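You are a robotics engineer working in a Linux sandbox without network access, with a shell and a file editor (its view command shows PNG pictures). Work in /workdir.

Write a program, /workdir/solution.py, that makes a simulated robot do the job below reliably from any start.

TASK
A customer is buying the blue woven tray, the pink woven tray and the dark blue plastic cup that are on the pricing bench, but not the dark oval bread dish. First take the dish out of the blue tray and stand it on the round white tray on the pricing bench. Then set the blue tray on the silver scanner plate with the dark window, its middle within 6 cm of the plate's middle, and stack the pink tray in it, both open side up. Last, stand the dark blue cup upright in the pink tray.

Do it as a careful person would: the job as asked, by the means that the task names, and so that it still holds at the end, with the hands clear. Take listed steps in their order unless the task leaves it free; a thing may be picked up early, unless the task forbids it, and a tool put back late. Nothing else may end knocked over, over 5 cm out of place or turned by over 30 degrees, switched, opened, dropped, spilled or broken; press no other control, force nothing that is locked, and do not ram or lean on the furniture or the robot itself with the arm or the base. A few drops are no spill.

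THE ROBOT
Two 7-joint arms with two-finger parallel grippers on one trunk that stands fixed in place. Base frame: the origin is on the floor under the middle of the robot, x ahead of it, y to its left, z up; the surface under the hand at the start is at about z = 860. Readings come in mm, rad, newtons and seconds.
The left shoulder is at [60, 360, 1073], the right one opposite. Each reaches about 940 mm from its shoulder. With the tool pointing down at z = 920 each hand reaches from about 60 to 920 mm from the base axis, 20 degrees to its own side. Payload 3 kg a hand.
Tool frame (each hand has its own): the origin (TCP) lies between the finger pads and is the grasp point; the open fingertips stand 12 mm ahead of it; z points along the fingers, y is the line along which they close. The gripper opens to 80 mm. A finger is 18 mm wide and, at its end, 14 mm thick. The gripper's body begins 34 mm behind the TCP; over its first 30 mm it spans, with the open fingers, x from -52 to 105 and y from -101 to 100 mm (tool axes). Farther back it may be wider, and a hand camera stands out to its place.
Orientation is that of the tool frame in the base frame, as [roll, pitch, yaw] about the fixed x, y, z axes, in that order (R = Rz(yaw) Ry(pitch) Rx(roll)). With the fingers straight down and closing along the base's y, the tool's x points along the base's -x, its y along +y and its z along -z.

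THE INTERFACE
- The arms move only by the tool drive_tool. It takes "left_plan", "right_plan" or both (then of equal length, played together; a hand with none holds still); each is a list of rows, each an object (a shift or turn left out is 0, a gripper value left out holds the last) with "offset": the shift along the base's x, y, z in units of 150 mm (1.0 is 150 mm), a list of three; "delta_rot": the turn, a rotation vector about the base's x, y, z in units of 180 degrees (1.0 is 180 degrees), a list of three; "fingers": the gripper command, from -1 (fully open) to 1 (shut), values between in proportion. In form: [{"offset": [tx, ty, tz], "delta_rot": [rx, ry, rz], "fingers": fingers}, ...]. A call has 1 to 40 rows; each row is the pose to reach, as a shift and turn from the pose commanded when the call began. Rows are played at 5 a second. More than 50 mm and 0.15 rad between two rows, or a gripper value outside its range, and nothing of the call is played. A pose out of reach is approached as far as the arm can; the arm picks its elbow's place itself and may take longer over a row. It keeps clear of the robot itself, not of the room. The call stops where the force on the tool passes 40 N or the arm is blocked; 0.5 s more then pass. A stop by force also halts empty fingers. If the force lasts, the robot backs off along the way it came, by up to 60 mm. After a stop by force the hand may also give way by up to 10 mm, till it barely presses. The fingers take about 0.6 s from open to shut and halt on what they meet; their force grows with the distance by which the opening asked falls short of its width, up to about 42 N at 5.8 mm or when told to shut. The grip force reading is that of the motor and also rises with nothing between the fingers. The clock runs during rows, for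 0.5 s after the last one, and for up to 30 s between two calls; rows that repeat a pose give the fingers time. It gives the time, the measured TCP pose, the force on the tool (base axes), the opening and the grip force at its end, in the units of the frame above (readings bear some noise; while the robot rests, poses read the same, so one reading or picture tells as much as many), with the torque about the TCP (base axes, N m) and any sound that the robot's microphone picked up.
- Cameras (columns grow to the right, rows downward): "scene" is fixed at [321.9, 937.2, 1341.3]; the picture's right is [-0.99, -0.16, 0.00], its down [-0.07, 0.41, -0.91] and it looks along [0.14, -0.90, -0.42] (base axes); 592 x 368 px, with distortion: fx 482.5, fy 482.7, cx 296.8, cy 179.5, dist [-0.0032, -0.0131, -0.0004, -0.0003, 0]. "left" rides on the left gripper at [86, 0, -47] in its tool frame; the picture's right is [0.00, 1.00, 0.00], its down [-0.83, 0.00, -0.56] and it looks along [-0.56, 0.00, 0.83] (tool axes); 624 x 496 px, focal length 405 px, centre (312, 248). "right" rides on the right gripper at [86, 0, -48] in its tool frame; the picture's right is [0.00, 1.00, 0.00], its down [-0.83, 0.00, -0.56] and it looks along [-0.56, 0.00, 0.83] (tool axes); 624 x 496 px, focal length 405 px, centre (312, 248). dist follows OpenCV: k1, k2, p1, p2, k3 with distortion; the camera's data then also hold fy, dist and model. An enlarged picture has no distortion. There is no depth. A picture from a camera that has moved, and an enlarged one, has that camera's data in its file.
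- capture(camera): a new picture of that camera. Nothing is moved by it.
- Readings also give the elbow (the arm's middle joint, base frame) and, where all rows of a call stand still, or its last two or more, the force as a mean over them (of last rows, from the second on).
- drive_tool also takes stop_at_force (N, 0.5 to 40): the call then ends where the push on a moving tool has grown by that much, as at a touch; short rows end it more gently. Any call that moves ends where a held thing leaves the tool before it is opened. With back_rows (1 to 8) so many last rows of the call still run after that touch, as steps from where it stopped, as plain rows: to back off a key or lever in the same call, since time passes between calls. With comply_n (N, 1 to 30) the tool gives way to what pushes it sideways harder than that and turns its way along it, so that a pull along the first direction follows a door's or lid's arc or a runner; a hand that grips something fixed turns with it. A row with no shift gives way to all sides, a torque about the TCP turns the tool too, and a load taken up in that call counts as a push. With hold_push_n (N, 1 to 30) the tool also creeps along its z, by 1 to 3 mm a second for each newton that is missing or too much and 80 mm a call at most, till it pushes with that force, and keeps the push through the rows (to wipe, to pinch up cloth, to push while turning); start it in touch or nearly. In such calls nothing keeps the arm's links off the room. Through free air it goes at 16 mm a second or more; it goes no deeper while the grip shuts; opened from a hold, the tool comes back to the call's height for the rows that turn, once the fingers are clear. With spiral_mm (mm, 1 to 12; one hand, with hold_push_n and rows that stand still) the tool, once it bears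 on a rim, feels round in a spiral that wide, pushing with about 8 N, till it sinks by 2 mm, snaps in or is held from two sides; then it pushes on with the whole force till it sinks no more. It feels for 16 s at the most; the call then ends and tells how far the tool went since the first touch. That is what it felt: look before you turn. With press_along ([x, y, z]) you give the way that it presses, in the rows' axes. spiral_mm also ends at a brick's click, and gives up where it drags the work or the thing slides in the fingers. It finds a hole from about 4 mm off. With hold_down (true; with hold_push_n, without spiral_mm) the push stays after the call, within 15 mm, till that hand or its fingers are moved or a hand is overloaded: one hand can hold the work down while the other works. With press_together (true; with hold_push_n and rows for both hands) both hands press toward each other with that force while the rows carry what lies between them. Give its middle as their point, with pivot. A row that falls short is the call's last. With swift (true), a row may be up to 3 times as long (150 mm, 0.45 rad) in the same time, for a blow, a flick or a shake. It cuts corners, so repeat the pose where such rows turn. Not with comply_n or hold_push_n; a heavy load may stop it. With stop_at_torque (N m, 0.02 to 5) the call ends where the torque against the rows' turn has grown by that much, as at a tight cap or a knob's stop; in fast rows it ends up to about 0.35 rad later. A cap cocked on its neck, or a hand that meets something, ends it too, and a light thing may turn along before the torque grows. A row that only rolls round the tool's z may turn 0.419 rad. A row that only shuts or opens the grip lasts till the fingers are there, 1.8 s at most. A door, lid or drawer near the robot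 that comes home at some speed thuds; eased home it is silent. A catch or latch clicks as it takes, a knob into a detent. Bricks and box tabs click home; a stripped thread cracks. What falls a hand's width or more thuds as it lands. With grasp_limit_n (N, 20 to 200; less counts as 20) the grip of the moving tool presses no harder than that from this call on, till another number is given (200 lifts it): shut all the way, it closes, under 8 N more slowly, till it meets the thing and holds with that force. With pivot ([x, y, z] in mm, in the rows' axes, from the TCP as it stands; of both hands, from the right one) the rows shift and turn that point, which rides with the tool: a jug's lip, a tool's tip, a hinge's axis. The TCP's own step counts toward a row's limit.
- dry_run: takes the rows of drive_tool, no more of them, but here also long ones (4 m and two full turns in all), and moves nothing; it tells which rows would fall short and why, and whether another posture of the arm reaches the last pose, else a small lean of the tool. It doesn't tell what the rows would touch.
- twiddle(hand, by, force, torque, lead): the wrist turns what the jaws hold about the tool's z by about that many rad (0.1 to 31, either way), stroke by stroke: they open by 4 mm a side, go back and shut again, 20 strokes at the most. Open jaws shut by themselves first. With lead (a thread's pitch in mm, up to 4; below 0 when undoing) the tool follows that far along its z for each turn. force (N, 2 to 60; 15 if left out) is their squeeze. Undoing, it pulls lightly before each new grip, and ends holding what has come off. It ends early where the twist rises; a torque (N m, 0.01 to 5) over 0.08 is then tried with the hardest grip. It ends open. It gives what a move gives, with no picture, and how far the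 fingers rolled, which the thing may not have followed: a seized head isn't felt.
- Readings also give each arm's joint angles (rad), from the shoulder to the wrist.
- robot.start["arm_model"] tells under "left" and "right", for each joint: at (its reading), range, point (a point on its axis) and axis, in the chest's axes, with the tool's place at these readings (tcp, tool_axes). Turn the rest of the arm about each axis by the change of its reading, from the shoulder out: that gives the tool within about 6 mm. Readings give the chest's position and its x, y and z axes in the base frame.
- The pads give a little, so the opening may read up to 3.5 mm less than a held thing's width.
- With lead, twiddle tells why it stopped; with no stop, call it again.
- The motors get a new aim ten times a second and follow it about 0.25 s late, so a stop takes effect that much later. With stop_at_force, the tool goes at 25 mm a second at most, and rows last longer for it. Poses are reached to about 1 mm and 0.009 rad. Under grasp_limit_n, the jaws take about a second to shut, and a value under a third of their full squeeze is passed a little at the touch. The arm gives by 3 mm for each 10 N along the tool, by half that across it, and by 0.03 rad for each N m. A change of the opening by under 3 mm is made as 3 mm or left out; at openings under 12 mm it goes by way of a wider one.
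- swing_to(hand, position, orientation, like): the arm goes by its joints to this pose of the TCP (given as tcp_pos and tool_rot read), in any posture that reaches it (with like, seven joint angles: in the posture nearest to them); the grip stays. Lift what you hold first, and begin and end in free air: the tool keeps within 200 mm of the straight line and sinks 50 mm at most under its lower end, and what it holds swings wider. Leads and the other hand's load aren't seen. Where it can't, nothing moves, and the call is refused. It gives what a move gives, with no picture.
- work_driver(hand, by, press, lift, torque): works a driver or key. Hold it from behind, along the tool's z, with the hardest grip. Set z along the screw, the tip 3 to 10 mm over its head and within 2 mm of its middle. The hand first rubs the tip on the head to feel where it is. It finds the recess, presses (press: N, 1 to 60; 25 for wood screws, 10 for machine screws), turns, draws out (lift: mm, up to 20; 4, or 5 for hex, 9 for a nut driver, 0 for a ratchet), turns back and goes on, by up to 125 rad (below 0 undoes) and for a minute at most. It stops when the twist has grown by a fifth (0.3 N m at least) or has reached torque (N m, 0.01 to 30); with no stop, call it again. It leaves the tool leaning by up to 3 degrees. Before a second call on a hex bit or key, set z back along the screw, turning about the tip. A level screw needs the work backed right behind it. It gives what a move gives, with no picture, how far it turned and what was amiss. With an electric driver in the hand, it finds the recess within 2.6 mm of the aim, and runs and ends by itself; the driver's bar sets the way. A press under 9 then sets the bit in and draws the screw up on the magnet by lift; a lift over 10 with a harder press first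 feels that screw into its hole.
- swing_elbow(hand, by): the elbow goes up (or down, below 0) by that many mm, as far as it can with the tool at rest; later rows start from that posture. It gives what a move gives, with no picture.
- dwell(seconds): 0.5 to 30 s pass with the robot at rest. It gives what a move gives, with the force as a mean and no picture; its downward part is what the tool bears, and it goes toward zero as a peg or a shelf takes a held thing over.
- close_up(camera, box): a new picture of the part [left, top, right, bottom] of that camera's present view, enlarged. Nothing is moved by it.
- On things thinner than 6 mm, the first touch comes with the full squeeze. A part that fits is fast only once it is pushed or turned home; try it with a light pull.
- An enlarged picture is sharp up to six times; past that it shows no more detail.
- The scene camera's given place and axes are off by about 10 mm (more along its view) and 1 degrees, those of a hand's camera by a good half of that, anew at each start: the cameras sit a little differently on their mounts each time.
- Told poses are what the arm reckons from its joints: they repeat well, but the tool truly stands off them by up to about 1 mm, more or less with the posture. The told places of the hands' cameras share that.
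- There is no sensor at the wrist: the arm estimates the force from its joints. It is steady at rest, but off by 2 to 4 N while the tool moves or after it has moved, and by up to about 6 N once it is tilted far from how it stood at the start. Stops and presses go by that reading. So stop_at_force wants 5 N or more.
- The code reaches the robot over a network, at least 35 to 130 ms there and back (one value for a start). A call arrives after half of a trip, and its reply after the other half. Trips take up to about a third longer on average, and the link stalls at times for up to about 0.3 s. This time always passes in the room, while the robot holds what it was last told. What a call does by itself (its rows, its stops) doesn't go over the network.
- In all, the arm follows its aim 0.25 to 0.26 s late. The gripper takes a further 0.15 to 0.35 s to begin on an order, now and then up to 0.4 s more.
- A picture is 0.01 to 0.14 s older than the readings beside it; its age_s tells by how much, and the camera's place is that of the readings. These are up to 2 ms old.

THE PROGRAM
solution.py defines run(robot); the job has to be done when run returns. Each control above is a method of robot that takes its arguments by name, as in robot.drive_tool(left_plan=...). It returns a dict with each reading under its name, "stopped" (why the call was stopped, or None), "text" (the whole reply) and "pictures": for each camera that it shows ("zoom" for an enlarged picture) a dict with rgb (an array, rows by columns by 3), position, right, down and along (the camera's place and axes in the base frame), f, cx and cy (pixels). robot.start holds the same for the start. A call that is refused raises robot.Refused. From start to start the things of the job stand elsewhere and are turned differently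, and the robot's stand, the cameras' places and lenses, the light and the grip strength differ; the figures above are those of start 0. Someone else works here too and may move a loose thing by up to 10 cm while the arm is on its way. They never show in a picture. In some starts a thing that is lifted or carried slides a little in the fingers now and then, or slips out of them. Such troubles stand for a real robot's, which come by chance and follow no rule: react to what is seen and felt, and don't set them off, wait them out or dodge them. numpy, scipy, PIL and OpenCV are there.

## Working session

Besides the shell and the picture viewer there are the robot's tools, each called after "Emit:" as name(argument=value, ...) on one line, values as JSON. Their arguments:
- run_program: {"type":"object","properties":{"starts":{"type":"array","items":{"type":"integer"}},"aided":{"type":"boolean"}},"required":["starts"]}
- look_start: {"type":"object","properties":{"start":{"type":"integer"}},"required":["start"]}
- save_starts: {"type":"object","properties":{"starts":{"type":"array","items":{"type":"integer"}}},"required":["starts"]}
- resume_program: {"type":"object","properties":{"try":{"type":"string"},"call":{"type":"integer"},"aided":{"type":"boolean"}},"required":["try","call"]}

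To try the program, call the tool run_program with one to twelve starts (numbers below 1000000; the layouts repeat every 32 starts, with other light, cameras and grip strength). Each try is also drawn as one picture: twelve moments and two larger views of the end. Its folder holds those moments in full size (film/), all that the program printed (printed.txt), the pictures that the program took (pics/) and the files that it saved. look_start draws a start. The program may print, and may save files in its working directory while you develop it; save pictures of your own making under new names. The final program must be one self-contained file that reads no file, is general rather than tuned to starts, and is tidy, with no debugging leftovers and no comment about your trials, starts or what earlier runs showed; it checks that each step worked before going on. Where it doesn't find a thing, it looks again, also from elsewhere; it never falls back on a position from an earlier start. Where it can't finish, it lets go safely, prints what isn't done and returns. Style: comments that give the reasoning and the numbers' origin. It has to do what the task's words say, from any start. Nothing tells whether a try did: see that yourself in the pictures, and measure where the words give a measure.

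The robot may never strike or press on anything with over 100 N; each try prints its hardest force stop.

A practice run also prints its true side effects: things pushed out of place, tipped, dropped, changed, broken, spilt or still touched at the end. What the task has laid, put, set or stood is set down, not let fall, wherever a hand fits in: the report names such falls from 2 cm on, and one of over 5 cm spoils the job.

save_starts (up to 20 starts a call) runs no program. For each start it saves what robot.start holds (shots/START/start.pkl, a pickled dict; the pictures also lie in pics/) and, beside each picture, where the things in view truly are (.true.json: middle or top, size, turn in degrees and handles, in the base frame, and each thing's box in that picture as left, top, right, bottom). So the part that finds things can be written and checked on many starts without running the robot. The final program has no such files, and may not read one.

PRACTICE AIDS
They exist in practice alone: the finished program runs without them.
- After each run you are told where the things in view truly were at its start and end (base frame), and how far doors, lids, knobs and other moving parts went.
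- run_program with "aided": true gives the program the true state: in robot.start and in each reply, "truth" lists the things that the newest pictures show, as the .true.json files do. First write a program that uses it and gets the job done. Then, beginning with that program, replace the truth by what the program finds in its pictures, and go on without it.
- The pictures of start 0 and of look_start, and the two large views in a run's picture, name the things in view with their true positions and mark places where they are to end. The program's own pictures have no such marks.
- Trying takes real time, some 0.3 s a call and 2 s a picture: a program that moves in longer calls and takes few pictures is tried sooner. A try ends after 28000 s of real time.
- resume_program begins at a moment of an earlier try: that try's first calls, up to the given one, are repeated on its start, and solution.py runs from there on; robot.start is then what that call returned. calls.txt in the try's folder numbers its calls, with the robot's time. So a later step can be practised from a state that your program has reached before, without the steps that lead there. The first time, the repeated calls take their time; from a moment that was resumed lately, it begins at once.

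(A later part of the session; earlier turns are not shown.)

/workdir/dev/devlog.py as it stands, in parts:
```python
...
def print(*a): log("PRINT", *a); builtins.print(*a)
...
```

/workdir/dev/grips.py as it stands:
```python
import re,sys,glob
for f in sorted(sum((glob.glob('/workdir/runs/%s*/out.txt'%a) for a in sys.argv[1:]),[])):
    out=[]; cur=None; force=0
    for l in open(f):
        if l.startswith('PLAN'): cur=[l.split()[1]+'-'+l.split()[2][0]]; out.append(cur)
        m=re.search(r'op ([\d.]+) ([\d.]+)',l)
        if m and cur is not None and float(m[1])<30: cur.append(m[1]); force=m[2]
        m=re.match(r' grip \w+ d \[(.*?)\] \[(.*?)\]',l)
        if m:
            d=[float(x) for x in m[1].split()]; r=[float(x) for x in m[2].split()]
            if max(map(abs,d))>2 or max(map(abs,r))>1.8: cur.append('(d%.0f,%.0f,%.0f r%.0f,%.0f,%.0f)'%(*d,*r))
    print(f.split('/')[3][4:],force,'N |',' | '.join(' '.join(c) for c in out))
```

Emit:
run_program(starts=[14,23,24,25,26,27,28,29,30,31], aided=true)

```text
start 14: the program ran to its end; ended at 200 s after 146 calls; force stops 0; side effects: none; picture: runs/017_start14/film.png
truly, at the start (base frame, mm): bread dish middle [600.0, -360.0, 898.0], turned 0.0 degrees; round tray middle [486.0, -70.0, 876.0], turned 93.0 degrees; woven tray middle [600.0, -360.0, 891.0], turned -90.0 degrees; scanner plate top [760.0, -50.0, 862.0], turned -90.0 degrees; woven tray middle [668.0, 473.0, 891.0], turned 159.0 degrees; plastic cup middle [379.0, 432.0, 910.0], turned 41.0 degrees; new tray top [668.0, 473.0, 864.0], turned 159.0 degrees
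truly, at the end (base frame, mm): bread dish middle [463.0, -68.0, 897.0], turned 90.0 degrees; round tray middle [486.0, -70.0, 876.0], turned 93.0 degrees; woven tray middle [792.0, -52.0, 894.0], turned 180.0 degrees; scanner plate top [760.0, -50.0, 862.0], turned -90.0 degrees; woven tray middle [792.0, -52.0, 898.0], turned 180.0 degrees; plastic cup middle [768.0, -8.0, 921.0], turned 71.0 degrees; new tray top [792.0, -52.0, 871.0], turned 180.0 degrees
truly, parts that move: barcode scanner trigger turns from 0 (shut) to 12 (open) degrees: -0 at the start, -0 to -0 on the way, -0 at the end; price checker switch turns from -12 (shut) to 12 (open) degrees: 12 at the start, 12 to 12 on the way, 12 at the end; print key slides from 0 (shut) to 3 (open) mm: -0 at the start, -0 to -0 on the way, -0 at the end; printer lid turns from 0 (shut) to 95 (open) degrees: -0 at the start, -0 to -0 on the way, -0 at the end; clear key slides from 0 (shut) to 3 (open) mm: -0 at the start, -0 to -0 on the way, -0 at the end
All done.

start 23: the program ran to its end; ended at 260 s after 191 calls; force stops 0; side effects: none; picture: runs/017_start23/film.png
truly, at the start (base frame, mm): bread dish middle [550.0, -360.0, 898.0], turned 0.0 degrees; round tray middle [400.0, -50.0, 876.0], turned -90.0 degrees; woven tray middle [550.0, -360.0, 891.0], turned -90.0 degrees; scanner plate top [710.0, -50.0, 862.0], turned -90.0 degrees; woven tray middle [659.0, 325.0, 891.0], turned 77.0 degrees; plastic cup middle [334.0, 380.0, 910.0], turned -169.0 degrees; new tray top [659.0, 325.0, 864.0], turned 77.0 degrees; promotion sticker middle [592.0, -545.0, 861.0], turned -94.0 degrees; print key middle [863.0, -378.0, 949.0], slid to -0.0 (shut 0.0, open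 3.0)
truly, at the end (base frame, mm): bread dish middle [385.0, -47.0, 897.0], turned 90.0 degrees; round tray middle [400.0, -50.0, 876.0], turned -90.0 degrees; woven tray middle [710.0, -49.0, 894.0], turned -8.0 degrees; scanner plate top [710.0, -50.0, 862.0], turned -90.0 degrees; woven tray middle [711.0, -50.0, 899.0], turned 173.0 degrees; plastic cup middle [709.0, -52.0, 922.0], turned -128.0 degrees; new tray top [711.0, -50.0, 872.0], turned 173.0 degrees
truly, parts that move: print key slides from 0 (shut) to 3 (open) mm: -0 at the start, -0 to -0 on the way, -0 at the end; barcode scanner trigger turns from 0 (shut) to 12 (open) degrees: -0 at the start, -0 to -0 on the way, -0 at the end; price checker switch turns from -12 (shut) to 12 (open) degrees: 12 at the start, 12 to 12 on the way, 12 at the end; printer lid turns from 0 (shut) to 95 (open) degrees: -0 at the start, -0 to -0 on the way, -0 at the end; clear key slides from 0 (shut) to 3 (open) mm: -0 at the start, -0 to -0 on the way, -0 at the end
Setback: the dark blue cup slipped out of the fingers.
Setback: the dark blue cup has slid down to the fingertips.
All done.

start 24: the program ran to its end; ended at 195 s after 143 calls; force stops 0; side effects: none; picture: runs/017_start24/film.png
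truly, at the start (base frame, mm): bread dish middle [600.0, -410.0, 898.0], turned 0.0 degrees; round tray middle [506.0, -112.0, 876.0], turned 10.0 degrees; woven tray middle [600.0, -410.0, 891.0], turned -90.0 degrees; scanner plate top [760.0, -100.0, 862.0], turned -90.0 degrees; woven tray middle [717.0, 355.0, 891.0], turned 57.0 degrees; plastic cup middle [401.0, 103.0, 910.0], turned 98.0 degrees; new tray top [717.0, 355.0, 864.0], turned 57.0 degrees; promotion sticker middle [642.0, -595.0, 861.0], turned -94.0 degrees; backing card middle [640.0, -630.0, 860.0], turned -94.0 degrees; promotion sticker middle [638.0, -665.0, 861.0], turned -94.0 degrees
truly, at the end (base frame, mm): bread dish middle [483.0, -111.0, 897.0], turned 90.0 degrees; round tray middle [506.0, -112.0, 876.0], turned 10.0 degrees; woven tray middle [808.0, -98.0, 894.0], turned -173.0 degrees; scanner plate top [760.0, -100.0, 862.0], turned -90.0 degrees; woven tray middle [808.0, -99.0, 899.0], turned 7.0 degrees; plastic cup middle [808.0, -98.0, 922.0], turned 75.0 degrees; new tray top [807.0, -99.0, 872.0], turned 7.0 degrees
truly, parts that move: barcode scanner trigger turns from 0 (shut) to 12 (open) degrees: -0 at the start, -0 to -0 on the way, -0 at the end; price checker switch turns from -12 (shut) to 12 (open) degrees: 12 at the start, 12 to 12 on the way, 12 at the end; print key slides from 0 (shut) to 3 (open) mm: -0 at the start, -0 to -0 on the way, -0 at the end; printer lid turns from 0 (shut) to 95 (open) degrees: -0 at the start, -0 to -0 on the way, -0 at the end; clear key slides from 0 (shut) to 3 (open) mm: -0 at the start, -0 to -0 on the way, -0 at the end; top label chest drawer slides from 0 (shut) to 655 (open) mm: 0 at the start, 0 to 0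 on the way, 0 at the end; second label chest drawer slides from 0 (shut) to 655 (open) mm: 0 at the start, 0 to 0 on the way, 0 at the end
All done.

start 25: the program ran to its end; ended at 185 s after 147 calls; force stops 0; side effects: none; picture: runs/017_start25/film.png
truly, at the start (base frame, mm): bread dish middle [550.0, -360.0, 898.0], turned 0.0 degrees; round tray middle [389.0, -27.0, 876.0], turned 87.0 degrees; woven tray middle [550.0, -360.0, 891.0], turned -90.0 degrees; scanner plate top [710.0, -50.0, 862.0], turned -90.0 degrees; woven tray middle [512.0, 450.0, 891.0], turned -81.0 degrees; plastic cup middle [317.0, 210.0, 910.0], turned -110.0 degrees; new tray top [512.0, 450.0, 864.0], turned -81.0 degrees; print key middle [863.0, -378.0, 949.0], slid to -0.0 (shut 0.0, open 3.0); ticket printer middle [915.0, -340.0, 902.0], turned -90.0 degrees; top label chest drawer middle [594.0, 467.0, 741.0], slid to 0.0 (shut 0.0, open 655.0); printer lid middle [966.0, -340.0, 958.0], turned to -0.0 degrees (shut 0.0, open 95.0); label roll middle [954.0, -340.0, 910.0], turned -90.0 degrees
truly, at the end (base frame, mm): bread dish middle [377.0, -25.0, 897.0], turned 90.0 degrees; round tray middle [389.0, -27.0, 876.0], turned 87.0 degrees; woven tray middle [711.0, -34.0, 894.0], turned 0.0 degrees; scanner plate top [710.0, -50.0, 862.0], turned -90.0 degrees; woven tray middle [712.0, -34.0, 899.0], turned -180.0 degrees; plastic cup middle [707.0, -32.0, 922.0], turned -52.0 degrees; new tray top [712.0, -34.0, 872.0], turned -180.0 degrees
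truly, parts that move: print key slides from 0 (shut) to 3 (open) mm: -0 at the start, -0 to -0 on the way, -0 at the end; top label chest drawer slides from 0 (shut) to 655 (open) mm: 0 at the start, 0 to 0 on the way, 0 at the end; printer lid turns from 0 (shut) to 95 (open) degrees: -0 at the start, -0 to -0 on the way, -0 at the end; barcode scanner trigger turns from 0 (shut) to 12 (open) degrees: -0 at the start, -0 to -0 on the way, -0 at the end; price checker switch turns from -12 (shut) to 12 (open) degrees: 12 at the start, 12 to 12 on the way, 12 at the end; clear key slides from 0 (shut) to 3 (open) mm: -0 at the start, -0 to -0 on the way, -0 at the end; left stock cupboard door turns from 0 (shut) to 108 (open) degrees: 0 at the start, 0 to 0 on the way, 0 at the end; second label chest drawer slides from 0 (shut) to 655 (open) mm: 0 at the start, 0 to 0 on the way, 0 at the end
All done.

start 26: the program ran to its end; ended at 190 s after 144 calls; force stops 0; side effects: none; picture: runs/017_start26/film.png
truly, at the start (base frame, mm): bread dish middle [600.0, -360.0, 898.0], turned 0.0 degrees; round tray middle [421.0, -20.0, 876.0], turned -172.0 degrees; woven tray middle [600.0, -360.0, 891.0], turned -90.0 degrees; scanner plate top [760.0, -50.0, 862.0], turned -90.0 degrees; woven tray middle [689.0, 495.0, 891.0], turned -20.0 degrees; plastic cup middle [396.0, 451.0, 910.0], turned 33.0 degrees; new tray top [689.0, 495.0, 864.0], turned -20.0 degrees
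truly, at the end (base frame, mm): bread dish middle [414.0, -19.0, 897.0], turned 90.0 degrees; round tray middle [421.0, -20.0, 876.0], turned -172.0 degrees; woven tray middle [748.0, -36.0, 893.0], turned 0.0 degrees; woven tray middle [748.0, -36.0, 898.0], turned 0.0 degrees; plastic cup middle [739.0, -35.0, 921.0], turned 29.0 degrees; new tray top [748.0, -36.0, 871.0], turned 0.0 degrees
truly, parts that move: barcode scanner trigger turns from 0 (shut) to 12 (open) degrees: -0 at the start, -0 to -0 on the way, -0 at the end; price checker switch turns from -12 (shut) to 12 (open) degrees: 12 at the start, 12 to 12 on the way, 12 at the end; clear key slides from 0 (shut) to 3 (open) mm: -0 at the start, -0 to -0 on the way, -0 at the end; print key slides from 0 (shut) to 3 (open) mm: -0 at the start, -0 to -0 on the way, -0 at the end; printer lid turns from 0 (shut) to 95 (open) degrees: -0 at the start, -0 to -0 on the way, -0 at the end; left stock cupboard door turns from 0 (shut) to 108 (open) degrees: 0 at the start, 0 to 0 on the way, 0 at the end; top label chest drawer slides from 0 (shut) to 655 (open) mm: 0 at the start, 0 to 0 on the way, 0 at the end; second label chest drawer slides from 0 (shut) to 655 (open) mm: 0 at the start, 0 to 0 on the way, 0 at the end
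All done.

start 27: the program ran to its end; ended at 189 s after 145 calls; force stops 1, the hardest at 40 N; side effects: none; picture: runs/017_start27/film.png
truly, at the start (base frame, mm): bread dish middle [550.0, -460.0, 898.0], turned 0.0 degrees; round tray middle [435.0, -138.0, 876.0], turned -77.0 degrees; woven tray middle [550.0, -460.0, 891.0], turned -90.0 degrees; scanner plate top [710.0, -150.0, 862.0], turned -90.0 degrees; woven tray middle [670.0, 285.0, 891.0], turned 162.0 degrees; plastic cup middle [295.0, 319.0, 910.0], turned 20.0 degrees; new tray top [670.0, 285.0, 864.0], turned 162.0 degrees; print key middle [863.0, -478.0, 949.0], slid to -0.0 (shut 0.0, open 3.0)
truly, at the end (base frame, mm): bread dish middle [413.0, -137.0, 897.0], turned 90.0 degrees; round tray middle [435.0, -138.0, 876.0], turned -77.0 degrees; woven tray middle [746.0, -165.0, 893.0], turned -173.0 degrees; scanner plate top [710.0, -150.0, 862.0], turned -90.0 degrees; woven tray middle [746.0, -165.0, 898.0], turned -173.0 degrees; plastic cup middle [744.0, -164.0, 921.0], turned 30.0 degrees; new tray top [746.0, -165.0, 871.0], turned -173.0 degrees
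truly, parts that move: print key slides from 0 (shut) to 3 (open) mm: -0 at the start, -0 to -0 on the way, -0 at the end; barcode scanner trigger turns from 0 (shut) to 12 (open) degrees: -0 at the start, -0 to -0 on the way, -0 at the end; price checker switch turns from -12 (shut) to 12 (open) degrees: 12 at the start, 12 to 12 on the way, 12 at the end; clear key slides from 0 (shut) to 3 (open) mm: -0 at the start, -0 to -0 on the way, -0 at the end; printer lid turns from 0 (shut) to 95 (open) degrees: -0 at the start, -0 to -0 on the way, -0 at the end; top label chest drawer slides from 0 (shut) to 655 (open) mm: 0 at the start, 0 to 0 on the way, 0 at the end; second label chest drawer slides from 0 (shut) to 655 (open) mm: 0 at the start, 0 to 0 on the way, 0 at the end
All done.

start 28: the program ran to its end; ended at 335 s after 246 calls; force stops 0; side effects: none; picture: runs/017_start28/film.png
truly, at the start (base frame, mm): bread dish middle [550.0, -410.0, 898.0], turned 0.0 degrees; round tray middle [391.0, -115.0, 876.0], turned 5.0 degrees; woven tray middle [550.0, -410.0, 891.0], turned -90.0 degrees; scanner plate top [710.0, -100.0, 862.0], turned -90.0 degrees; woven tray middle [608.0, 205.0, 891.0], turned 93.0 degrees; plastic cup middle [301.0, 190.0, 910.0], turned 83.0 degrees; new tray top [608.0, 205.0, 864.0], turned 93.0 degrees; barcode scanner trigger middle [956.0, 75.0, 985.0], turned to -0.0 degrees (shut 0.0, open 12.0); lid middle [1005.0, 250.0, 1027.0], turned -80.0 degrees; barcode scanner middle [990.0, 75.0, 956.0], turned -90.0 degrees; glass storage jar middle [1005.0, 250.0, 942.0], turned -80.0 degrees; promotion sticker middle [592.0, -595.0, 861.0], turned -94.0 degrees; backing card middle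 [590.0, -630.0, 860.0], turned -94.0 degrees
truly, at the end (base frame, mm): bread dish middle [377.0, -113.0, 897.0], turned 90.0 degrees; round tray middle [391.0, -115.0, 876.0], turned 5.0 degrees; woven tray middle [703.0, -99.0, 894.0], turned 0.0 degrees; scanner plate top [710.0, -100.0, 862.0], turned -90.0 degrees; woven tray middle [704.0, -98.0, 899.0], turned -180.0 degrees; plastic cup middle [700.0, -107.0, 922.0], turned 86.0 degrees; new tray top [704.0, -98.0, 872.0], turned -180.0 degrees
truly, parts that move: barcode scanner trigger turns from 0 (shut) to 12 (open) degrees: -0 at the start, -0 to -0 on the way, -0 at the end; price checker switch turns from -12 (shut) to 12 (open) degrees: 12 at the start, 12 to 12 on the way, 12 at the end; clear key slides from 0 (shut) to 3 (open) mm: -0 at the start, -0 to -0 on the way, -0 at the end; print key slides from 0 (shut) to 3 (open) mm: -0 at the start, -0 to -0 on the way, -0 at the end; printer lid turns from 0 (shut) to 95 (open) degrees: -0 at the start, -0 to -0 on the way, -0 at the end
Setback: the dark blue cup is no longer where it was.
Setback: the pink tray is no longer where it was.
Setback: the pink tray is no longer where it was.
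Setback: the pink tray is no longer where it was.
Setback: the pink tray is no longer where it was.
Setback: the pink tray is no longer where it was.
Setback: the pink tray is no longer where it was.
All done.

start 29: the program ran to its end; ended at 377 s after 250 calls; force stops 1, the hardest at 46 N; side effects: none; picture: runs/017_start29/film.png
truly, at the start (base frame, mm): bread dish middle [500.0, -460.0, 898.0], turned 0.0 degrees; round tray middle [384.0, -128.0, 876.0], turned 167.0 degrees; woven tray middle [500.0, -460.0, 891.0], turned -90.0 degrees; scanner plate top [660.0, -150.0, 862.0], turned -90.0 degrees; woven tray middle [501.0, 251.0, 891.0], turned 179.0 degrees; plastic cup middle [295.0, 335.0, 910.0], turned 65.0 degrees; new tray top [501.0, 251.0, 864.0], turned 179.0 degrees; lid middle [955.0, 200.0, 1027.0], turned -80.0 degrees; barcode scanner trigger middle [906.0, 25.0, 985.0], turned to -0.0 degrees (shut 0.0, open 12.0); promotion sticker middle [542.0, -645.0, 861.0], turned -94.0 degrees; print key middle [813.0, -478.0, 949.0], slid to -0.0 (shut 0.0, open 3.0); barcode scanner middle [940.0, 25.0, 956.0], turned -90.0 degrees; backing card middle [540.0, -680.0, 860.0], turned -94.0 degrees; glass storage jar middle [955.0, 200.0, 942.0], turned -80.0 degrees; promotion sticker middle [538.0, -715.0, 861.0], turned -94.0 degrees; delivery docket middle [700.0, -680.0, 860.0], turned -86.0 degrees
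truly, at the end (base frame, mm): bread dish middle [362.0, -126.0, 897.0], turned 91.0 degrees; round tray middle [384.0, -128.0, 876.0], turned 167.0 degrees; woven tray middle [676.0, -169.0, 894.0], turned 7.0 degrees; scanner plate top [660.0, -150.0, 862.0], turned -90.0 degrees; woven tray middle [676.0, -169.0, 898.0], turned 7.0 degrees; plastic cup middle [677.0, -169.0, 921.0], turned 74.0 degrees; new tray top [676.0, -169.0, 871.0], turned 7.0 degrees
truly, parts that move: barcode scanner trigger turns from 0 (shut) to 12 (open) degrees: -0 at the start, -0 to -0 on the way, -0 at the end; print key slides from 0 (shut) to 3 (open) mm: -0 at the start, -0 to -0 on the way, -0 at the end; price checker switch turns from -12 (shut) to 12 (open) degrees: 12 at the start, 12 to 12 on the way, 12 at the end; clear key slides from 0 (shut) to 3 (open) mm: -0 at the start, -0 to -0 on the way, -0 at the end; printer lid turns from 0 (shut) to 95 (open) degrees: -0 at the start, -0 to -0 on the way, -0 at the end
Setback: the blue tray slipped out of the fingers.
Setback: the pink tray was held up on its way.
Setback: there is no clear way for the pink tray.
Setback: the bread dish is no longer where it was.
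All done.

start 30: the program ran to its end; ended at 276 s after 189 calls; force stops 0; side effects: none; picture: runs/017_start30/film.png
truly, at the start (base frame, mm): bread dish middle [550.0, -460.0, 898.0], turned 0.0 degrees; round tray middle [357.0, -131.0, 876.0], turned 5.0 degrees; woven tray middle [550.0, -460.0, 891.0], turned -90.0 degrees; scanner plate top [710.0, -150.0, 862.0], turned -90.0 degrees; woven tray middle [592.0, 329.0, 891.0], turned -32.0 degrees; plastic cup middle [281.0, 122.0, 910.0], turned -92.0 degrees; new tray top [592.0, 329.0, 864.0], turned -32.0 degrees; print key middle [863.0, -478.0, 949.0], slid to -0.0 (shut 0.0, open 3.0)
truly, at the end (base frame, mm): bread dish middle [355.0, -130.0, 897.0], turned 90.0 degrees; round tray middle [357.0, -131.0, 876.0], turned 5.0 degrees; woven tray middle [741.0, -148.0, 894.0], turned 0.0 degrees; scanner plate top [710.0, -150.0, 862.0], turned -90.0 degrees; woven tray middle [742.0, -148.0, 899.0], turned 180.0 degrees; plastic cup middle [741.0, -147.0, 922.0], turned -92.0 degrees; new tray top [742.0, -148.0, 872.0], turned 180.0 degrees
truly, parts that move: print key slides from 0 (shut) to 3 (open) mm: -0 at the start, -0 to -0 on the way, -0 at the end; barcode scanner trigger turns from 0 (shut) to 12 (open) degrees: -0 at the start, -0 to -0 on the way, -0 at the end; price checker switch turns from -12 (shut) to 12 (open) degrees: 12 at the start, 12 to 12 on the way, 12 at the end; clear key slides from 0 (shut) to 3 (open) mm: -0 at the start, -0 to -0 on the way, -0 at the end; printer lid turns from 0 (shut) to 95 (open) degrees: -0 at the start, -0 to -0 on the way, -0 at the end
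Setback: the pink tray was held up on its way.
Setback: the dark blue cup is no longer where it was.
All done.

start 31: the program ran to its end; ended at 280 s after 211 calls; force stops 0; side effects: none; picture: runs/017_start31/film.png
truly, at the start (base frame, mm): bread dish middle [600.0, -410.0, 898.0], turned 0.0 degrees; round tray middle [516.0, -72.0, 877.0], turned 114.0 degrees; woven tray middle [600.0, -410.0, 891.0], turned -90.0 degrees; scanner plate top [760.0, -100.0, 862.0], turned -90.0 degrees; woven tray middle [776.0, 412.0, 891.0], turned -156.0 degrees; plastic cup middle [339.0, 230.0, 910.0], turned -16.0 degrees; new tray top [776.0, 412.0, 864.0], turned -156.0 degrees; print key middle [913.0, -428.0, 949.0], slid to -0.0 (shut 0.0, open 3.0); ticket printer middle [965.0, -390.0, 902.0], turned -90.0 degrees
truly, at the end (base frame, mm): bread dish middle [493.0, -70.0, 898.0], turned 91.0 degrees; round tray middle [516.0, -72.0, 877.0], turned 114.0 degrees; woven tray middle [806.0, -100.0, 894.0], turned -173.0 degrees; scanner plate top [760.0, -100.0, 862.0], turned -90.0 degrees; woven tray middle [806.0, -100.0, 898.0], turned -173.0 degrees; plastic cup middle [804.0, -98.0, 921.0], turned -7.0 degrees; new tray top [806.0, -100.0, 871.0], turned -173.0 degrees
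truly, parts that move: print key slides from 0 (shut) to 3 (open) mm: -0 at the start, -0 to -0 on the way, -0 at the end; barcode scanner trigger turns from 0 (shut) to 12 (open) degrees: -0 at the start, -0 to -0 on the way, -0 at the end; price checker switch turns from -12 (shut) to 12 (open) degrees: 12 at the start, 12 to 12 on the way, 12 at the end; printer lid turns from 0 (shut) to 95 (open) degrees: -0 at the start, -0 to -0 on the way, -0 at the end; clear key slides from 0 (shut) to 3 (open) mm: -0 at the start, -0 to -0 on the way, -0 at the end; top label chest drawer slides from 0 (shut) to 655 (open) mm: 0 at the start, 0 to 0 on the way, 0 at the end; second label chest drawer slides from 0 (shut) to 655 (open) mm: 0 at the start, 0 to 0 on the way, 0 at the end; left stock cupboard door turns from 0 (shut) to 108 (open) degrees: 0 at the start, 0 to 0 on the way, 0 at the end
Setback: the bread dish is no longer where it was.
Setback: the dark blue cup is no longer where it was.
Setback: the round white tray is no longer where it was.
Setback: the bread dish is no longer where it was.
All done.
```

```bash
cd /workdir; cd dev; python3 grips.py 017 | python3 -c "
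import sys,re,itertools
for l in sys.stdin:
    print(' '.join(k for k,_ in itertools.groupby(l.split(' '))).strip()[:330])"; cd ..; for n in 27 29 30; do echo == $n; grep -B3 -A2 "stopped in row\|out of reach" runs/017_start$n/out.txt | grep -v "^ see\|^    true" | cut -c1-250 | head -24; done
```

```text
start14 29.5 N | dish-r 5.9 3.1 | blue-r 1.9 | pink-l 1.9 | cup-l 4.0 4.0
start23 42.0 N | dish-r 5.5 3.0 | blue-r 1.8 2.5 (d1,-1,-1 r2,-2,0) 2.3 2.2 2.0 (d2,-2,0 r1,2,-0) 2.0 2.4 | pink-l 1.8 (d3,0,1 r-0,-0,-0) 1.8 | cup-l 3.4 0.0 | cup-l 4.2 2.8 (d0,-2,-28 r0,-0,0) 2.8 | cup-l 3.7 3.7
start24 26.9 N | dish-r 5.9 3.1 (d-2,-1,-0 r-1,0,1) 3.1 2.9 | blue-r 1.8 2.5 | pink-l 1.8 | cup-r 3.8 3.6 3.4 (d-1,-1,2 r-1,-1,0) 3.4 3.4
start25 37.0 N | dish-r 5.6 3.1 | blue-r 1.7 | pink-l 1.7 | cup-l 4.5 4.5
start26 33.8 N | dish-r 5.6 3.1 | blue-r 1.8 | pink-l 1.8 | cup-l 4.2 4.2
start27 40.6 N | dish-r 5.6 3.2 | blue-r 1.6 2.8 | pink-l 1.6 | cup-r 4.4 4.4
start28 39.1 N | dish-r 5.5 3.0 | pink-l 1.8 | blue-r 1.8 (d1,-1,2 r1,1,0) 1.8 2.5 | pink-l 1.8 | cup-l | cup-l | cup-l | cup-l | cup-r | cup-r | cup-r | cup-r 4.5 (d-1,0,3 r0,0,0) 4.5 5.0
start29 27.1 N | dish-r 5.9 2.6 (d-0,1,-2 r0,-0,-0) 2.6 (d-3,0,1 r-0,0,0) 2.6 | blue-r 1.9 3.0 (d1,-0,-4 r-6,0,0) 0.0 | blue-r 3.0 1.9 (d-1,1,3 r0,-1,0) 1.9 3.3 | pink-l 1.9 5.2 (d-1,-0,-15 r-16,0,-0) 5.2 | pink-r 1.9 | pink-l 1.9 (d-1,2,3 r-0,-0,-0) 1.9 | dish-l | dish-l 3.0 | cup-r 4.1 (d-0,-1,2 r-0,-1,0) 4.1 4.1
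start30 32.6 N | dish-r 5.6 3.2 | blue-r 1.6 | pink-l 1.6 | pink-l 1.6 | cup-r | cup-r 4.4 4.4
start31 34.3 N | dish-r 5.6 3.1 | blue-r 1.9 5.3 | pink-l | pink-l 1.9 | cup-r | cup-r | dish-r | dish-l 2.8 3.1 (d-3,0,1 r2,3,1) 3.1 | cup-r 4.7 4.3 4.7
== 27
  #75 t97.0 r n4 [614.4, -179.4, 982.9] F [0.7, 1.4, -1.5] op 1.6 41.1 
 final goal (739.8 -165.1 862.0 y-82.8 t0.0) put (614.7 -179.8 906.2 y97.4 t164.0)
  #76 t100.9 r n11 [616.1, -179.2, 912.3] F [6.0, 1.1, 1.1] op 2.8 41.5 stopped in row 11 (right hand): the force on the tool passed its limit at 40 N (the readings are from after th
  #77 t103.1 r n3 [616.0, -179.1, 912.4] F [0.7, 0.9, -1.8] op 44.4 0.1 
  #78 t104.5 r n4 [582.3, -183.6, 973.1] F [-0.3, 1.2, -1.6] op 44.4 0.1 
== 29
 grip blue d [ 0.6 -0.1 -3.8] [-5.7  0.4  0.2] centre [ 502.1 -461.1  902.6] y0.1 t6.0 sup 0.93
  #63 t87.0 r n7 [490.4, -561.0, 1015.8] F [-0.9, -1.5, -0.3] op 0.0 21.4 stopped in row 7 (right hand): the held thing left the tool; the commanded pose is now the measured one
  #64 t88.7 r n3 [490.5, -561.0, 1016.0] F [-1.1, -2.3, -0.8] op 44.0 0.1 
  #65 t90.1 r n4 [486.0, -597.5, 1075.1] F [2.1, -1.7, 2.4] op 44.0 0.1 
--
  #95 t136.0 r n5 [563.9, -178.9, 983.3] F [0.1, -3.4, -0.1] op 1.9 27.2 
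 final goal (690.3 -164.7 862.0 y97.1 t0.0) put (564.2 -179.6 906.5 y-82.4 t164.0)
  #96 t139.8 r n10 [564.8, -180.1, 912.9] F [-1.3, -2.1, 1.2] op 3.3 26.9 stopped in row 10 (right hand): the force on the tool passed its limit at 46 N (the readings are from after th
  #97 t141.7 r n3 [564.9, -179.7, 911.2] F [-0.8, -1.6, 0.5] op 43.7 0.2 
  #98 t143.3 r n4 [531.9, -184.0, 973.2] F [-0.6, -0.4, 1.2] op 43.7 0.0 
--
 grip pink d [ -1.   -0.3 -14.9] [-16.4   0.3  -0.1] centre [516.9 226.8 920. ] y74.7 t16.5 sup 0.76
  #119 t170.7 l n11 [656.4, 188.4, 1045.2] F [-1.0, -1.7, -0.7] op 5.2 26.5  left hand out of reach, approached as far as the arm can: row 5 (row 5: the arm is stretched; short by 9.0 mm and 0.035 rad)
  #120 t174.5 l n15 [626.7, 249.3, 937.8] F [-1.2, -2.2, -0.8] op 5.2 27.2 
  #121 t177.2 l n4 [633.4, 249.6, 922.3] F [-0.5, -2.1, 5.3] op 5.2 26.8 stopped in row 4 (left hand): the force on the tool changed by as much as was asked; the commanded pose now li
  #122 t179.2 l n3 [633.5, 249.6, 922.3] F [-1.7, -2.5, -0.3] op 44.0 0.0 
  #123 t180.7 l n4 [663.3, 248.9, 982.9] F [-1.7, -1.0, 0.7] op 44.0 0.1 
== 30
  #100 t137.1 l n5 [554.2, 75.4, 1045.4] F [-0.4, 0.2, -0.6] op 1.6 33.3 
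  #101 t138.7 l n5 [572.3, 6.8, 1045.2] F [1.3, 1.8, -1.0] op 1.6 32.9 
  #102 t140.3 l n5 [589.4, -60.9, 1045.0] F [1.5, 0.3, 0.2] op 1.6 32.5 
  #103 t141.5 l n5 [599.3, -96.0, 1045.4] F [-2.1, 0.9, -2.3] op 1.6 32.5  left hand out of reach, approached as far as the arm can: row 3 (row 3: joint 1 at its end (1 is at the shoulder); short by 17.0 mm and 0.017 rad)
  #104 t149.1 l n34 [482.6, 396.3, 938.6] F [-0.7, 0.3, 0.2] op 1.6 33.3 
  #105 t151.1 l n4 [483.0, 396.3, 909.2] F [0.2, 0.4, 2.7] op 1.6 32.6 
```

```bash
cd /workdir; for n in 28 31; do echo == $n; grep -B4 "PRINT Setback" runs/017_start$n/out.txt | grep -v "^  #" | cut -c1-10 >/dev/null; grep "^ see\|^PLAN\|^PRINT\|true [a-z]" runs/017_start$n/out.txt | awk '{a[NR]=$0} /PRINT Setback/{for(i=NR-4;i<=NR;i++) k[i]=1} END{for(i=1;i<=NR;i++) if(k[i]) print a[i]}' | cut -c1-215 | head -22; done
```

```text
== 28
    true tray 703,-99,862 y90 t0 | tray 697,-99,866 y-90 t3
PLAN cup left c0.8 pick (333.4 189.8 934.0 y90.0 t174.5) goal (694.2 -99.2 878.4 y90.4 t0.0) put (693.9 -65.9 950.4 y-179.6 t174.5) 
 see#145 round 390,-114,860 y-0 t0 [0.80 1.00] | pink 699,-96,867 y90 t0 [1.00 0.80] | dish 376,-112,863 y90 t0 [1.00 0.74] | cup 370,181,860 y-0 t0 [0.90 1.00]
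    true cup 370,181,860 y85 t0 | cup 377,180,860 y84 t0
PRINT Setback: the dark blue cup is no longer where it was.
 see#151 round 390,-114,860 y-0 t0 [0.72 1.00] | blue 694,-99,862 y90 t0 [-1.00 -1.00] | pink 696,-99,874 y90 t3 [0.78 1.00] | dish 376,-112,863 y90 t0 [1.00 0.76] | cup 376,180,860 y-0 t0 [1.00 1.00]
PLAN cup left c0.5 pick (370.1 212.4 934.0 y-170.0 t174.5) goal (694.1 -99.3 878.4 y0.5 t0.0) put (688.1 -66.5 950.4 y-169.5 t174.5) 
 see#156 round 390,-114,860 y-0 t0 [0.81 1.00] | pink 698,-96,867 y90 t0 [1.00 0.79] | dish 376,-113,863 y90 t0 [1.00 0.72] | cup 376,180,860 y-0 t0 [0.91 1.00]
PRINT Setback: the pink tray is no longer where it was.
 see#162 round 390,-114,860 y-0 t0 [0.72 1.00] | blue 694,-99,862 y90 t0 [-1.00 -1.00] | pink 696,-99,875 y90 t3 [0.78 1.00] | dish 377,-112,863 y90 t0 [1.00 0.80] | cup 376,179,860 y-0 t0 [1.00 1.00]
PLAN cup left c0.5 pick (370.6 212.1 934.0 y10.0 t174.5) goal (694.3 -99.2 878.6 y0.5 t0.0) put (688.2 -66.4 950.6 y10.5 t174.5) 
 see#167 round 390,-114,860 y-0 t0 [0.81 1.00] | pink 699,-96,867 y90 t0 [1.00 0.79] | dish 376,-112,863 y90 t0 [1.00 0.77] | cup 377,180,860 y-0 t0 [0.91 0.99]
PRINT Setback: the pink tray is no longer where it was.
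 see#173 round 390,-115,860 y-0 t0 [0.72 1.00] | blue 694,-99,862 y90 t0 [-1.00 -1.00] | pink 696,-99,874 y90 t3 [0.78 1.00] | dish 377,-112,863 y90 t0 [1.00 0.80] | cup 377,179,860 y-0 t0 [1.00 1.00]
PLAN cup left c0.7 pick (402.0 200.9 934.0 y130.0 t174.5) goal (694.4 -99.4 878.2 y60.5 t0.0) put (688.4 -66.6 950.2 y-169.5 t174.5) 
 see#178 round 390,-114,860 y-0 t0 [0.79 1.00] | pink 699,-96,867 y90 t0 [1.00 0.79] | dish 377,-112,863 y90 t0 [1.00 0.78] | cup 377,181,860 y-0 t0 [0.91 0.99]
PRINT Setback: the pink tray is no longer where it was.
 see#184 round 390,-114,860 y-0 t0 [0.72 1.00] | blue 694,-99,862 y90 t0 [-1.00 -1.00] | pink 696,-99,874 y90 t3 [0.78 1.00] | dish 377,-112,863 y90 t0 [1.00 0.79] | cup 376,179,860 y-0 t0 [1.00 1.00]
PLAN cup right c0.8 pick (381.9 146.6 934.0 y10.0 t174.5) goal (694.3 -99.2 878.2 y0.5 t0.0) put (700.3 -131.9 950.2 y10.5 t174.5) 
 see#189 blue 699,-106,862 y90 t0 [-1.00 -1.00] | pink 699,-106,867 y90 t0 [1.00 0.77] | cup 377,180,860 y-0 t0 [0.89 0.99]
PRINT Setback: the pink tray is no longer where it was.
 see#195 round 390,-114,860 y-0 t0 [0.72 1.00] | blue 694,-99,862 y90 t0 [-1.00 -1.00] | pink 696,-99,874 y90 t3 [0.78 1.00] | dish 377,-112,863 y90 t0 [1.00 0.78] | cup 376,180,860 y-0 t0 [1.00 1.00]
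== 31
    true tray 805,-100,862 y-83 t0
PLAN pink left c1.1 pick (659.2 358.6 908.5 y114.3 t154.0) goal (803.8 -100.1 867.0 y96.9 t0.0) put (676.8 -115.4 942.5 y96.9 t160.0) 
 see#87 round 515,-69,860 y0 t0 [0.64 0.96] | blue 804,-100,862 y-83 t0 [1.00 0.81] | pink 777,411,860 y114 t0 [0.40 0.97] | dish 495,-84,869 y90 t10 [1.00 0.83]
    true cup 1060,410,860 y-23 t0
PRINT Setback: the bread dish is no longer where it was.
    true tray 806,-100,862 y-83 t0 | tray 806,-100,866 y-83 t0
PLAN cup right c2.0 pick (322.4 201.6 934.0 y-30.0 t174.5) goal (803.4 -99.3 871.0 y6.8 t0.0) put (790.2 -129.9 943.0 y-23.2 t174.5) 
 see#129 round 514,-70,860 y0 t0 [0.79 0.85] | pink 803,-98,867 y97 t0 [1.00 1.00] | dish 492,-75,863 y90 t0 [1.00 0.91] | cup 377,177,853 y-0 t2 [0.62 0.83]
    true cup 382,176,860 y-16 t0 | cup 383,175,860 y-16 t0
PRINT Setback: the dark blue cup is no longer where it was.
 see#135 round 515,-70,860 y0 t0 [0.72 0.99] | pink 803,-99,867 y97 t0 [0.77 1.00] | dish 493,-67,863 y89 t0 [1.00 0.74] | cup 382,175,860 y-0 t0 [1.00 1.00]
PLAN cup right c1.8 pick (365.5 146.4 934.0 y-30.0 t174.5) goal (803.2 -99.4 871.0 y6.8 t0.0) put (790.1 -130.0 943.0 y-23.2 t174.5) 
 see#140 round 515,-71,860 y0 t0 [0.60 0.78] | pink 803,-98,867 y97 t0 [1.00 1.00] | dish 492,-69,863 y89 t0 [0.82 0.67] | cup 382,174,860 y-0 t0 [0.91 0.99]
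 see#143 round 516,-77,851 y0 t3 [0.58 1.00] | pink 803,-98,867 y97 t0 [1.00 1.00] | dish 492,-70,863 y90 t0 [0.82 0.68] | cup 383,174,860 y-0 t0 [0.88 0.94]
PRINT Setback: the round white tray is no longer where it was.
 see#149 round 515,-70,860 y0 t0 [0.80 0.99] | pink 803,-99,867 y97 t0 [0.77 1.00] | dish 491,-69,872 y88 t5 [1.00 0.84] | cup 383,175,860 y-0 t0 [1.00 0.99]
PLAN dish right c0.0 pick (432.4 -64.6 934.0 y-91.8 t152.6) goal (492.9 -69.9 863.0 y89.7 t0.0) put (432.9 -69.6 920.0 y-90.3 t150.0) 
 see#154 round 515,-71,860 y0 t0 [0.68 0.92] | pink 802,-99,867 y97 t0 [0.76 0.97] | dish 493,-70,863 y89 t0 [0.65 0.71] | cup 383,176,860 y-0 t0 [1.00 1.00]
PRINT Setback: the bread dish is no longer where it was.
```

```bash
cd /workdir/dev; python3 ov.py 017_start31 87 149
```

```text
(no output)
```

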